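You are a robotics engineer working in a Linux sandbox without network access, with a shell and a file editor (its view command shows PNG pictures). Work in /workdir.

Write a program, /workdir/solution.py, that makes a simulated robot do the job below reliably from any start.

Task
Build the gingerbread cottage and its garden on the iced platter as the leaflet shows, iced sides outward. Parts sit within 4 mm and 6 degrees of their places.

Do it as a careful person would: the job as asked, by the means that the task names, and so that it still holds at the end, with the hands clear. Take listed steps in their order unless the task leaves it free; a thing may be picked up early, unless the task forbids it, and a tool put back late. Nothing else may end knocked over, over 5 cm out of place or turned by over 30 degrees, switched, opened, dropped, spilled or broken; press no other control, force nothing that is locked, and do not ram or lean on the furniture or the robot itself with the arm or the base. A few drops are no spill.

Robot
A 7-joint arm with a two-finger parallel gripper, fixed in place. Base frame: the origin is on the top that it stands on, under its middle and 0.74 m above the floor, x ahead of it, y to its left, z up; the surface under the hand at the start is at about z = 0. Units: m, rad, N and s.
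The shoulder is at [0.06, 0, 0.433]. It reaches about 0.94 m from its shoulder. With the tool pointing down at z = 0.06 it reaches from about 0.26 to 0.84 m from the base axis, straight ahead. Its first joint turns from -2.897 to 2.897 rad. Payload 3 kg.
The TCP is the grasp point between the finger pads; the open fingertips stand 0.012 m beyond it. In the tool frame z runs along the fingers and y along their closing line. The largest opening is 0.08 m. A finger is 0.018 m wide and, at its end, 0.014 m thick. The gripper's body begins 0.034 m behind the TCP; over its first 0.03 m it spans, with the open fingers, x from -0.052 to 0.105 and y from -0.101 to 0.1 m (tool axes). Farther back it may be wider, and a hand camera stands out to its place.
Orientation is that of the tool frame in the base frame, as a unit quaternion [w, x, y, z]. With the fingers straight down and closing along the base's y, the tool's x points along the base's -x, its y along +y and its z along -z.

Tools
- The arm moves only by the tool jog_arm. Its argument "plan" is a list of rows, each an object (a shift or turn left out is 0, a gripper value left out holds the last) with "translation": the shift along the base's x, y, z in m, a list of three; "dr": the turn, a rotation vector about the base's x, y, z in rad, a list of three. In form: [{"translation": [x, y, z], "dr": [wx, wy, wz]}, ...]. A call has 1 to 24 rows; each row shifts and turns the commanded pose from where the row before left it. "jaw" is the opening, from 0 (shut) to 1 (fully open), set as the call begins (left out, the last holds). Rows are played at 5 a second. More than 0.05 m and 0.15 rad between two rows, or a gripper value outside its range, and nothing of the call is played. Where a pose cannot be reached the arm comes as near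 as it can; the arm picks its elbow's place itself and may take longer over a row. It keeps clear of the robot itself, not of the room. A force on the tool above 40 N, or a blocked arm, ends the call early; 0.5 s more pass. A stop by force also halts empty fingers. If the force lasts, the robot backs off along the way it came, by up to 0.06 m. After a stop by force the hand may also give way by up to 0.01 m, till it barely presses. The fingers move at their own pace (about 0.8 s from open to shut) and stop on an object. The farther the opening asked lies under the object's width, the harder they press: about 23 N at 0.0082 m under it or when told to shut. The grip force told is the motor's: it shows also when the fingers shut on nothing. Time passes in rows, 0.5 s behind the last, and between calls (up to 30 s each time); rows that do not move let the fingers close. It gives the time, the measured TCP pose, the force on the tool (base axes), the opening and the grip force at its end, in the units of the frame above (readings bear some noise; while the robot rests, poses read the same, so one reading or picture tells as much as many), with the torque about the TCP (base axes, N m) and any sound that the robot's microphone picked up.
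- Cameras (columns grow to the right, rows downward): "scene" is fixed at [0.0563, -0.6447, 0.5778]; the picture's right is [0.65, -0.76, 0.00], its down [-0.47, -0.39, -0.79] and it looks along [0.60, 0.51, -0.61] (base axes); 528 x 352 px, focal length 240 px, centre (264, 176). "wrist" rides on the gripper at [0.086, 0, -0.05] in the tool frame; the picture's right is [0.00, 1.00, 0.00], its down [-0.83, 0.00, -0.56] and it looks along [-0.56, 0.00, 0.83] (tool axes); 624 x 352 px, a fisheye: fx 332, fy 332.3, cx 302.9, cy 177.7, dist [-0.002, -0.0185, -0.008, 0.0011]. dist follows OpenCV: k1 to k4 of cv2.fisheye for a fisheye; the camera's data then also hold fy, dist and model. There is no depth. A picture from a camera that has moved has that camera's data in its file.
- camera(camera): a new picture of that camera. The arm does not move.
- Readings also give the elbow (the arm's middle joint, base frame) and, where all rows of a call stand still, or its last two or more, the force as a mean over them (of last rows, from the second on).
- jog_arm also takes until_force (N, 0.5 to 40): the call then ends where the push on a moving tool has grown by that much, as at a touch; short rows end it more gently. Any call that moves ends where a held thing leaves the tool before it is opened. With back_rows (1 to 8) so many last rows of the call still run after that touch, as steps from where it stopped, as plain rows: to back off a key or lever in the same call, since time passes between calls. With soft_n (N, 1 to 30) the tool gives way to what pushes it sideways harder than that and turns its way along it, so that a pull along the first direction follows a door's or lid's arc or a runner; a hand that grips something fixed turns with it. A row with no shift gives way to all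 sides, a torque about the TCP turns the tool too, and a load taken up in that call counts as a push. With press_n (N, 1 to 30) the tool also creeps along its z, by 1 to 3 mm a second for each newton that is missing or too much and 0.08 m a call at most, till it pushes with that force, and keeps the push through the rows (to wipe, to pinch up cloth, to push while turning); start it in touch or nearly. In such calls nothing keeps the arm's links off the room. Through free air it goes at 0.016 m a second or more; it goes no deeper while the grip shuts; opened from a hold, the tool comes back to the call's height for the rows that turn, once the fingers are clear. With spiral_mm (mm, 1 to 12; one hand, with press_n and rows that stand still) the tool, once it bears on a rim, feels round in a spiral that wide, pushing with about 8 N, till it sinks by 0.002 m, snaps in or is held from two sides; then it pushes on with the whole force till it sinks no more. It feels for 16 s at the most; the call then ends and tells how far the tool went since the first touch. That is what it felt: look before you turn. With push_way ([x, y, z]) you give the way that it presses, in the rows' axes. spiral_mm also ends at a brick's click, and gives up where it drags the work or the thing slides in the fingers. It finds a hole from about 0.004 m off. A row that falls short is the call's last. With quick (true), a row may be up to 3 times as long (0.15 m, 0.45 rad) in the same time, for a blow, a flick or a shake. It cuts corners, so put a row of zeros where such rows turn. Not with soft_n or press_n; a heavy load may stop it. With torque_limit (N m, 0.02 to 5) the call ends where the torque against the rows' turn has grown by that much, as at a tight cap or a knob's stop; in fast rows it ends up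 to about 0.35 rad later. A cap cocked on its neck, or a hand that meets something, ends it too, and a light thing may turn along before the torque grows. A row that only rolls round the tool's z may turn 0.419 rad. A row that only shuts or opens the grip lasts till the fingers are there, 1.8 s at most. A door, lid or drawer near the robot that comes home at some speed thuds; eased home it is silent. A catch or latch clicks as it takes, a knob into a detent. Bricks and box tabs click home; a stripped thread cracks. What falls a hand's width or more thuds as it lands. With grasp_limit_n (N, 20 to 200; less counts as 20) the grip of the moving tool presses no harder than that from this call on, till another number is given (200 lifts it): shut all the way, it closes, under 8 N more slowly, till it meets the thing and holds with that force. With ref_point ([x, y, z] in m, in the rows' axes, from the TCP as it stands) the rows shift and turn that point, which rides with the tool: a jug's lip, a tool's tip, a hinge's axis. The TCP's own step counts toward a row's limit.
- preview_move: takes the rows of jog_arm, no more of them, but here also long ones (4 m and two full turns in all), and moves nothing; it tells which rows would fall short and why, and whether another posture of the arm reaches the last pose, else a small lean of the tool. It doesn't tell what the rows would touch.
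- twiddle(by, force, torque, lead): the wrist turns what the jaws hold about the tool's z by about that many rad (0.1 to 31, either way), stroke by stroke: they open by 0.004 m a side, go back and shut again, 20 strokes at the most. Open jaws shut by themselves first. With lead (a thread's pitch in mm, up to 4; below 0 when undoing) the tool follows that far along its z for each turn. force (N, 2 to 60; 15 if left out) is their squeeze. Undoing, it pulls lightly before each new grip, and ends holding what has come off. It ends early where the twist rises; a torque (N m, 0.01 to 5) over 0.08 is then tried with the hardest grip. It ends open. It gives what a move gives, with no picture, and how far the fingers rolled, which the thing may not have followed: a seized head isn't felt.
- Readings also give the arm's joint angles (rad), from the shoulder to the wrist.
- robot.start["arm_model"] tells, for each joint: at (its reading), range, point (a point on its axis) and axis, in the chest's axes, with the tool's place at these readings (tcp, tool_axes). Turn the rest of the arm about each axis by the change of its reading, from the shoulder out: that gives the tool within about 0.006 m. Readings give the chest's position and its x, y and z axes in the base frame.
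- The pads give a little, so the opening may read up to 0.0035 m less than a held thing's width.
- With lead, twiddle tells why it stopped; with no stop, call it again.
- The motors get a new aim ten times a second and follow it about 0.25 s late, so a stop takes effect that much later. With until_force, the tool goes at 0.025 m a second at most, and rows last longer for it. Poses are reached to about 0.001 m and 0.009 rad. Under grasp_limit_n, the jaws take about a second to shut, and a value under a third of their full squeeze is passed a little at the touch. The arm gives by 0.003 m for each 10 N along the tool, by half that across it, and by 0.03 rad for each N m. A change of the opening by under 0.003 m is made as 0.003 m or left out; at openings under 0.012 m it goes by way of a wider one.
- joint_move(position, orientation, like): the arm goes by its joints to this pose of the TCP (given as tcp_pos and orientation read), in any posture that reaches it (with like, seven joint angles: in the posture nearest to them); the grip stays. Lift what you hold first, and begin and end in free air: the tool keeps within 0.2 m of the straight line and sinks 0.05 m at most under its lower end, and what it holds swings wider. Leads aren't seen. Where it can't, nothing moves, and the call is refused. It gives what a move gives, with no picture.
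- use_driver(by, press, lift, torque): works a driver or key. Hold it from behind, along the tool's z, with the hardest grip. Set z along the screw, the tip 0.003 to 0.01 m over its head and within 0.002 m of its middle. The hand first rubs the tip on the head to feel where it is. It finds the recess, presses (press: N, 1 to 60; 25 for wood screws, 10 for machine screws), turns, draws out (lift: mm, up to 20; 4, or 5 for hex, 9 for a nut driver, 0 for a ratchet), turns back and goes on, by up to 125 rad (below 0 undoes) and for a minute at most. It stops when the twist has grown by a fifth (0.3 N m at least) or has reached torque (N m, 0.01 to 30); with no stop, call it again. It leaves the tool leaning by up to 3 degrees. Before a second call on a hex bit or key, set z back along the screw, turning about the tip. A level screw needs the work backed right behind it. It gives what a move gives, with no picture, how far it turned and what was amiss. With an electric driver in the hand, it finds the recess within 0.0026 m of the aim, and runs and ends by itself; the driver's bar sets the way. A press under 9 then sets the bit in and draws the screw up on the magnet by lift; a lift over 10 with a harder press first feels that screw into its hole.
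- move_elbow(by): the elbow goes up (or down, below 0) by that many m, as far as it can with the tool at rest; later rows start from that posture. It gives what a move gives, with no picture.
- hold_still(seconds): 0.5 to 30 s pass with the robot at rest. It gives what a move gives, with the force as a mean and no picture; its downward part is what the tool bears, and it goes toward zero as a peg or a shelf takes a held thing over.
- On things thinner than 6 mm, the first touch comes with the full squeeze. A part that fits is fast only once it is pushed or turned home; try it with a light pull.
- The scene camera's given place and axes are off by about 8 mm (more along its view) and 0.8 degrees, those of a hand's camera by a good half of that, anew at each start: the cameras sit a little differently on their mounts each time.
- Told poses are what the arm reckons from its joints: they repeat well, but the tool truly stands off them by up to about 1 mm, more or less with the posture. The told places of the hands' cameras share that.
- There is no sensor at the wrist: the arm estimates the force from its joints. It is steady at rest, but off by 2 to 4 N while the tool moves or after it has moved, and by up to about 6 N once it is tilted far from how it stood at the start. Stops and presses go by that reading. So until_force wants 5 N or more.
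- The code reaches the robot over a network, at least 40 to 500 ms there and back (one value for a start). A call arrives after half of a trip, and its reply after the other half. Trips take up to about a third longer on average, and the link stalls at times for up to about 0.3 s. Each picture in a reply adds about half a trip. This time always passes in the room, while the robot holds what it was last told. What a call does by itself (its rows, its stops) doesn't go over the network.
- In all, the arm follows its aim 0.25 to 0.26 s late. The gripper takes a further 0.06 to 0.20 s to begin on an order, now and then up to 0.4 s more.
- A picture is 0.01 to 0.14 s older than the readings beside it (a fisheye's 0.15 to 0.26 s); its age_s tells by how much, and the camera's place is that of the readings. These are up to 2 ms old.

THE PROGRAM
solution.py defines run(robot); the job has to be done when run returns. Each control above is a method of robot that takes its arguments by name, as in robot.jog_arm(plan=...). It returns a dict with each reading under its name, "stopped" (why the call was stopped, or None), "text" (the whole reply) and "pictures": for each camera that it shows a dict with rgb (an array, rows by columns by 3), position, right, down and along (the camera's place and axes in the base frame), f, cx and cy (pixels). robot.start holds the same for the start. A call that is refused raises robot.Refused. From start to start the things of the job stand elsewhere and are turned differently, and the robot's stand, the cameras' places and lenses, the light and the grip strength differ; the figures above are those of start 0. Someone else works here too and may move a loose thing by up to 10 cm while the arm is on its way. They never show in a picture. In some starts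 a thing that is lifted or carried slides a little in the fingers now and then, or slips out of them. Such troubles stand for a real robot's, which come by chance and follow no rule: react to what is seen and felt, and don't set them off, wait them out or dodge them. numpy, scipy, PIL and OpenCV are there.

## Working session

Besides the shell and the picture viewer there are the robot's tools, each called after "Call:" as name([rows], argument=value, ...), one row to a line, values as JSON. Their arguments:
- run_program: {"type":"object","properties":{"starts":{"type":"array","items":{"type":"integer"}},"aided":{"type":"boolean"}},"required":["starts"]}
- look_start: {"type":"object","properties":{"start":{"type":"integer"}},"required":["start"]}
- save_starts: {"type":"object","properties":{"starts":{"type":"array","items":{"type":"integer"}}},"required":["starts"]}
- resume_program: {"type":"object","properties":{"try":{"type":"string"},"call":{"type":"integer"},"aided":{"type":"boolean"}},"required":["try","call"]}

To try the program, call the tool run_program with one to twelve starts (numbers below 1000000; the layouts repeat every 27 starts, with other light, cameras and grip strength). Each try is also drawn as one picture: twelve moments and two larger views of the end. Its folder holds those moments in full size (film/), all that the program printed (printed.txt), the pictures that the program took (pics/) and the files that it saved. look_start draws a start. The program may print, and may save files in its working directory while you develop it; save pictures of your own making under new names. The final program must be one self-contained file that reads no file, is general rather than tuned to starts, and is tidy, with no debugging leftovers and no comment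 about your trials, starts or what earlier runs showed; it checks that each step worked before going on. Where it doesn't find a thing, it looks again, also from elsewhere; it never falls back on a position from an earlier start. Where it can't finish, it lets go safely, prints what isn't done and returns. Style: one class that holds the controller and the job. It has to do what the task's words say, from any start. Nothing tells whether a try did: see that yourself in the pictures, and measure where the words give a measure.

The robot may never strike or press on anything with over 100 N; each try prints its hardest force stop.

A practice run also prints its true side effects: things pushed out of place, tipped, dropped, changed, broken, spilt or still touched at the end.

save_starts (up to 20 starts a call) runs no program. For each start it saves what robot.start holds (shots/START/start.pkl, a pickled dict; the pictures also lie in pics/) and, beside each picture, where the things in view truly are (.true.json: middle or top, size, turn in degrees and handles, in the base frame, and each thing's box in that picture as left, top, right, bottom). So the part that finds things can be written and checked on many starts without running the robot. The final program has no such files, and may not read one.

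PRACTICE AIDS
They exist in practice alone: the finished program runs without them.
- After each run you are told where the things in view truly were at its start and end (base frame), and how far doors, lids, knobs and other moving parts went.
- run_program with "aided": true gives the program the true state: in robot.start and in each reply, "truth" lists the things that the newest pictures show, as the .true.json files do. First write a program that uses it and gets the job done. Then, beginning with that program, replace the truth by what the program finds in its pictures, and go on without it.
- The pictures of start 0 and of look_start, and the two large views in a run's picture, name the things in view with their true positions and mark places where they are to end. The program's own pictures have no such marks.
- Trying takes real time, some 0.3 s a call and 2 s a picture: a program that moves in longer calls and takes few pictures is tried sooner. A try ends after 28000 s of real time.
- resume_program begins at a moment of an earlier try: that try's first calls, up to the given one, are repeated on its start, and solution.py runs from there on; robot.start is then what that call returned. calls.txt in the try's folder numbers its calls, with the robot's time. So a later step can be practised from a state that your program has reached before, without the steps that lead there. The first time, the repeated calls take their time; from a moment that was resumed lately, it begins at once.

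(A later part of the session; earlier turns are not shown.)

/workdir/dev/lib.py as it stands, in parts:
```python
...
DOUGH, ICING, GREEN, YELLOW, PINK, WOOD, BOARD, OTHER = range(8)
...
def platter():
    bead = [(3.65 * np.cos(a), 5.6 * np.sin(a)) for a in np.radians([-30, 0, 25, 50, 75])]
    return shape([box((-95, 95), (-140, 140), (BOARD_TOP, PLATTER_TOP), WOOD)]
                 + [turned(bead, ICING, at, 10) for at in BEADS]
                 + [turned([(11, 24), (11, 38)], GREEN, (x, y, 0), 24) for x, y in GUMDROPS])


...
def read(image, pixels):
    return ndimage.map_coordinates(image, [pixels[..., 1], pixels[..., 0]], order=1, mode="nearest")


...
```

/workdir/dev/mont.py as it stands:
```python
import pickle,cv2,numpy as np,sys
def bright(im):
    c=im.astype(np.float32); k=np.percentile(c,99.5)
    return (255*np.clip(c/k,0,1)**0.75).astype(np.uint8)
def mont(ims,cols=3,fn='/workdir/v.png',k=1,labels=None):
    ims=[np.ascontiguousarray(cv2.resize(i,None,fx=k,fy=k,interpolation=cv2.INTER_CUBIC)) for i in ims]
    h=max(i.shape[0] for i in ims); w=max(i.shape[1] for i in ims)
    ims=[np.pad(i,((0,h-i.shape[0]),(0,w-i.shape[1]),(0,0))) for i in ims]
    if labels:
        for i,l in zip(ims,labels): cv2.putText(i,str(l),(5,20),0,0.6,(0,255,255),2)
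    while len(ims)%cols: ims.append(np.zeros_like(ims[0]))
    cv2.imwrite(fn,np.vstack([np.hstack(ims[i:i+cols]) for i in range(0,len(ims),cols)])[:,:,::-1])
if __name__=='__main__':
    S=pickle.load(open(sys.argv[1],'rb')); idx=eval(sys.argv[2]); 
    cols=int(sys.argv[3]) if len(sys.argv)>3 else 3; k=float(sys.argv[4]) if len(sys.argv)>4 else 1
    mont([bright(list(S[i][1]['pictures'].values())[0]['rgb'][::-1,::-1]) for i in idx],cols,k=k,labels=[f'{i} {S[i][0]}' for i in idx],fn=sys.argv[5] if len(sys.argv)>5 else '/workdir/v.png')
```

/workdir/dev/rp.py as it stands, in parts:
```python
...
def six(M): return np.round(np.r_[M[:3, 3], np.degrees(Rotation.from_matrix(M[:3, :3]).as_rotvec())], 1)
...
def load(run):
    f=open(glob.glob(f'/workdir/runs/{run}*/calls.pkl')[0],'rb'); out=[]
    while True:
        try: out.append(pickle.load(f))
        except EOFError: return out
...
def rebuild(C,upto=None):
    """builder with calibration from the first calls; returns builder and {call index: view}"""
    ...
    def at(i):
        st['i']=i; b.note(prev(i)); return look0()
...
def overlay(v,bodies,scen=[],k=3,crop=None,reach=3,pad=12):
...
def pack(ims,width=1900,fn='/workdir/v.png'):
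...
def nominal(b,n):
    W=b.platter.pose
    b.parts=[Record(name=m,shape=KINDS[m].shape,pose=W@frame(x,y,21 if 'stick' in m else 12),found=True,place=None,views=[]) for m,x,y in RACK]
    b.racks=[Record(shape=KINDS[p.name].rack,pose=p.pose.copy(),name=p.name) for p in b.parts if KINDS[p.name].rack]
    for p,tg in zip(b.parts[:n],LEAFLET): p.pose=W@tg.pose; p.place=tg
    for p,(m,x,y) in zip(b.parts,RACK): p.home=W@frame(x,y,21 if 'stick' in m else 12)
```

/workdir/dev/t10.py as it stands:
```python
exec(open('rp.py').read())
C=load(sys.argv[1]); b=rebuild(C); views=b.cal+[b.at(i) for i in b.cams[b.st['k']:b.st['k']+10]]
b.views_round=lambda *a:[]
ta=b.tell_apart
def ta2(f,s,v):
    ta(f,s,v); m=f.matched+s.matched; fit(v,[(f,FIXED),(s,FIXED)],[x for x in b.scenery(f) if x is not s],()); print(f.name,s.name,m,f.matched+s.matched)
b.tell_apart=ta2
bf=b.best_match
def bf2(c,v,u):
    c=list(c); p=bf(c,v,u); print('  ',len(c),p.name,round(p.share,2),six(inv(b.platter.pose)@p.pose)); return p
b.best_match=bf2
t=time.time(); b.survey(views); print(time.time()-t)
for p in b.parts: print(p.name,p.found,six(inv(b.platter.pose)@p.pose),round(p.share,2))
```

View /workdir/v.png

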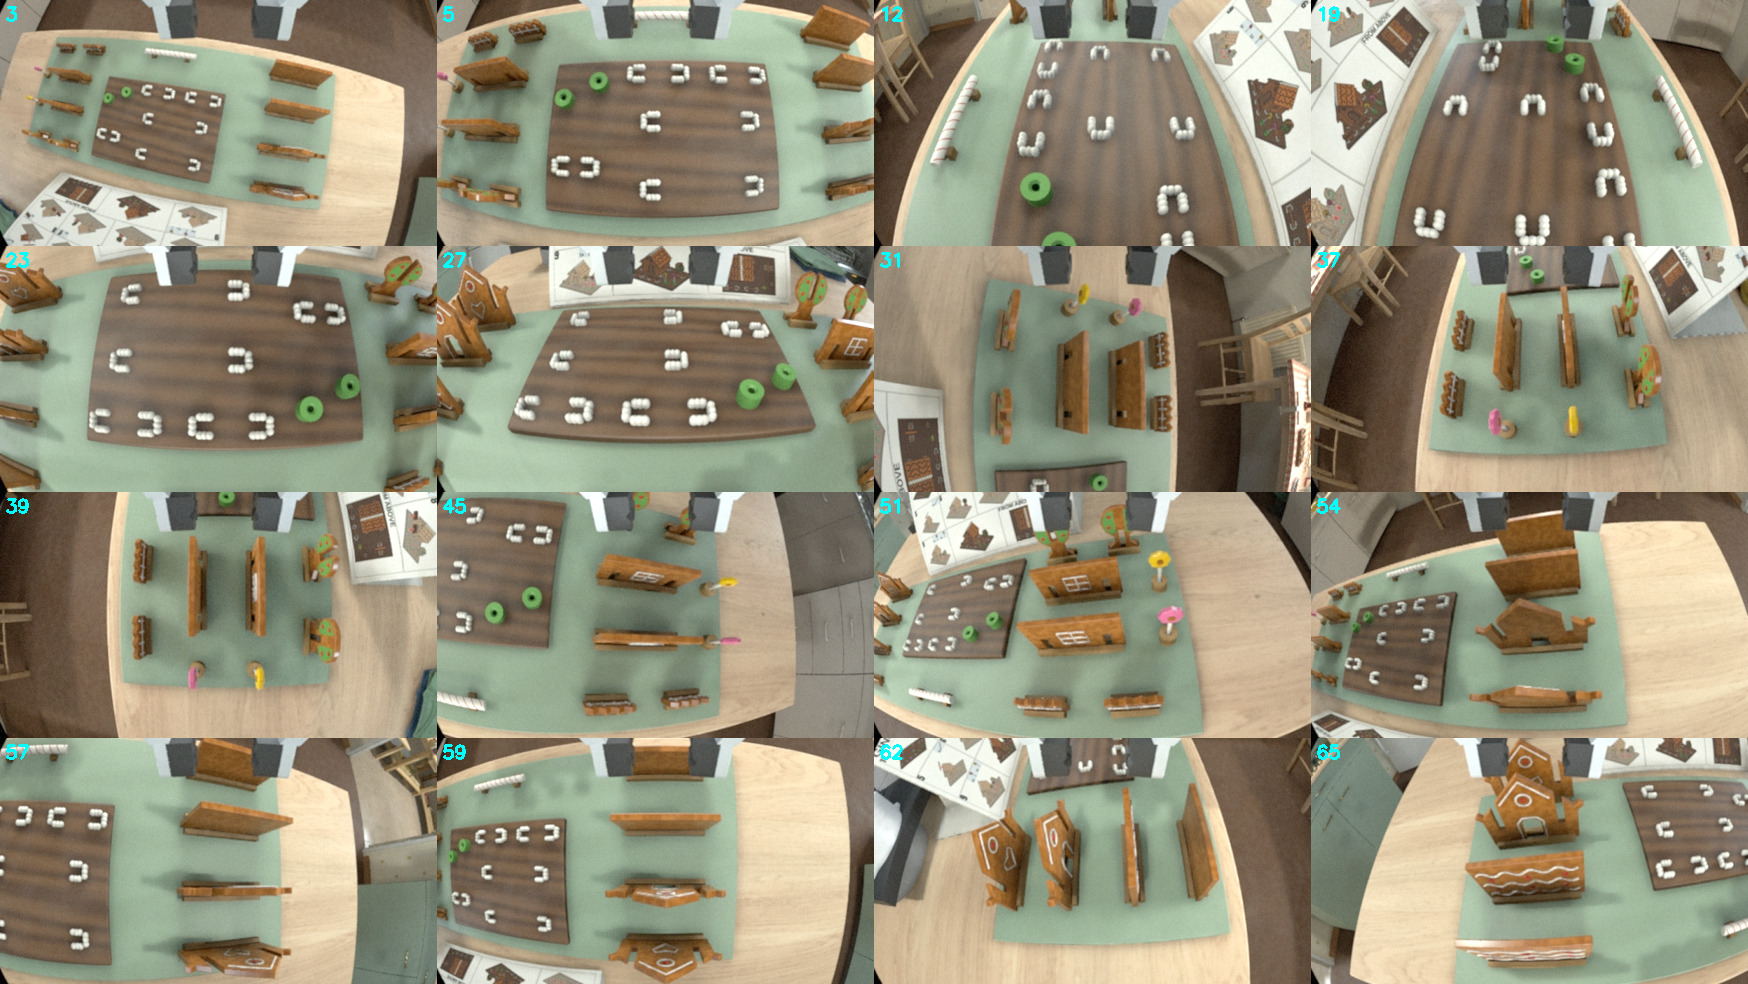

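```bash
cd /workdir/dev; echo "import resource; print('MB',resource.getrusage(0).ru_maxrss/1e3, b.board_colour)" >> t10.py; timeout 500 python3 t10.py 013_start23 2>&1 | cut -c1-150
```

```text
   8 wall 0.55 [ 78.1 250.   12.    0.   -0.   -0. ]
   8 heart gable 0.53 [ -83.2 -284.5   12.     0.     0.  -179.3]
   6 roof 0.59 [  82.  -284.7   12.     0.    -0.     0.3]
   2 candy stick 0.41 [164.9  -1.4  23.4   0.   -0.    1.8]
   3 door gable 0.6 [  -2.6 -284.8   12.     0.    -0.    -0. ]
   3 arched tree 0.42 [-86.6 315.3  12.    0.   -0.   -0.1]
   4 forked tree 0.45 [ -85.6  210.8   12.     0.     0.  -178.5]
   2 fence 0.18 [  -3.5  223.2   12.     0.     0.  -175.4]
   2 fence 0.19 [  -3.6  223.2   12.     0.    -0.  -175.4]
   4 yellow lollipop 0.67 [ -2.2 360.5  12.    0.   -0.    4. ]
   2 pink lollipop 0.58 [ 78.  360.5  12.    0.   -0.    2.5]
   4 wall 0.55 [ -2.  250.5  12.    0.   -0.    0.2]
   2 roof 0.57 [ 161.5 -285.8   12.    -0.    -0.   179.5]
heart gable door gable 1681 1729
arched tree forked tree 573 695
   6 fence 0.36 [168.1 211.4  15.4   2.8 -22.1   0.8]
44.96680021286011
door gable True [  -2.6 -284.8   12.     0.    -0.    -0. ] 0.42
heart gable True [ -83.2 -284.5   12.     0.    -0.     0.7] 0.42
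wall True [ -2.  250.5  12.    0.   -0.    0.2] 0.55
wall True [ 78.1 250.   12.    0.   -0.   -0. ] 0.55
roof True [ 161.5 -285.8   12.     0.    -0.    -0.5] 0.57
roof True [  82.  -284.7   12.     0.    -0.     0.3] 0.59
candy stick True [164.9  -1.4  23.4  -0.    0.    1.8] 0.41
forked tree True [ -85.6  210.8   12.     0.     0.  -178.5] 0.32
arched tree True [-86.6 315.3  12.    0.   -0.   -0.1] 0.3
fence False [  -3.6  223.2   12.     0.    -0.  -175.4] 0.19
fence True [168.1 211.4  15.4   2.8 -22.1   0.8] 0.36
yellow lollipop True [ -2.2 360.5  12.    0.   -0.    4. ] 0.67
pink lollipop True [ 78.  360.5  12.    0.   -0.    2.5] 0.58
MB 749.228 [81.17 96.94 79.41]
```

```bash
cd /workdir/dev; cat > t31.py <<'E'
exec(open('rp.py').read())
C=load(sys.argv[1]); b=rebuild(C); nominal(b,0); print(six(b.mount),b.offset,len(b.cal),six(b.platter.pose))
ims=[]
for i in map(int,sys.argv[2:]):
    v=b.at(i); ims.append(overlay(v,b.parts+[b.platter],b.furniture[1:]+b.racks,k=2,crop=(100,0,560,352),reach=4))
    ims.append(cv2.resize((np.stack([v.like[DOUGH],v.like[BOARD]*.5,v.like[ICING]],-1)*255).astype(np.uint8)[:,100:560],None,fx=2,fy=2)[::-1,::-1])
pack(ims,1900)
E
python3 t31.py 013_start23 45 39
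```

```text
[ 0.3 -2.3  4.9  0.3 -0.2 -0.1] [-0.37 -0.92 -0.19] 5 [469.6 234.2   0.1  -0.   -0.   -0.3]
```

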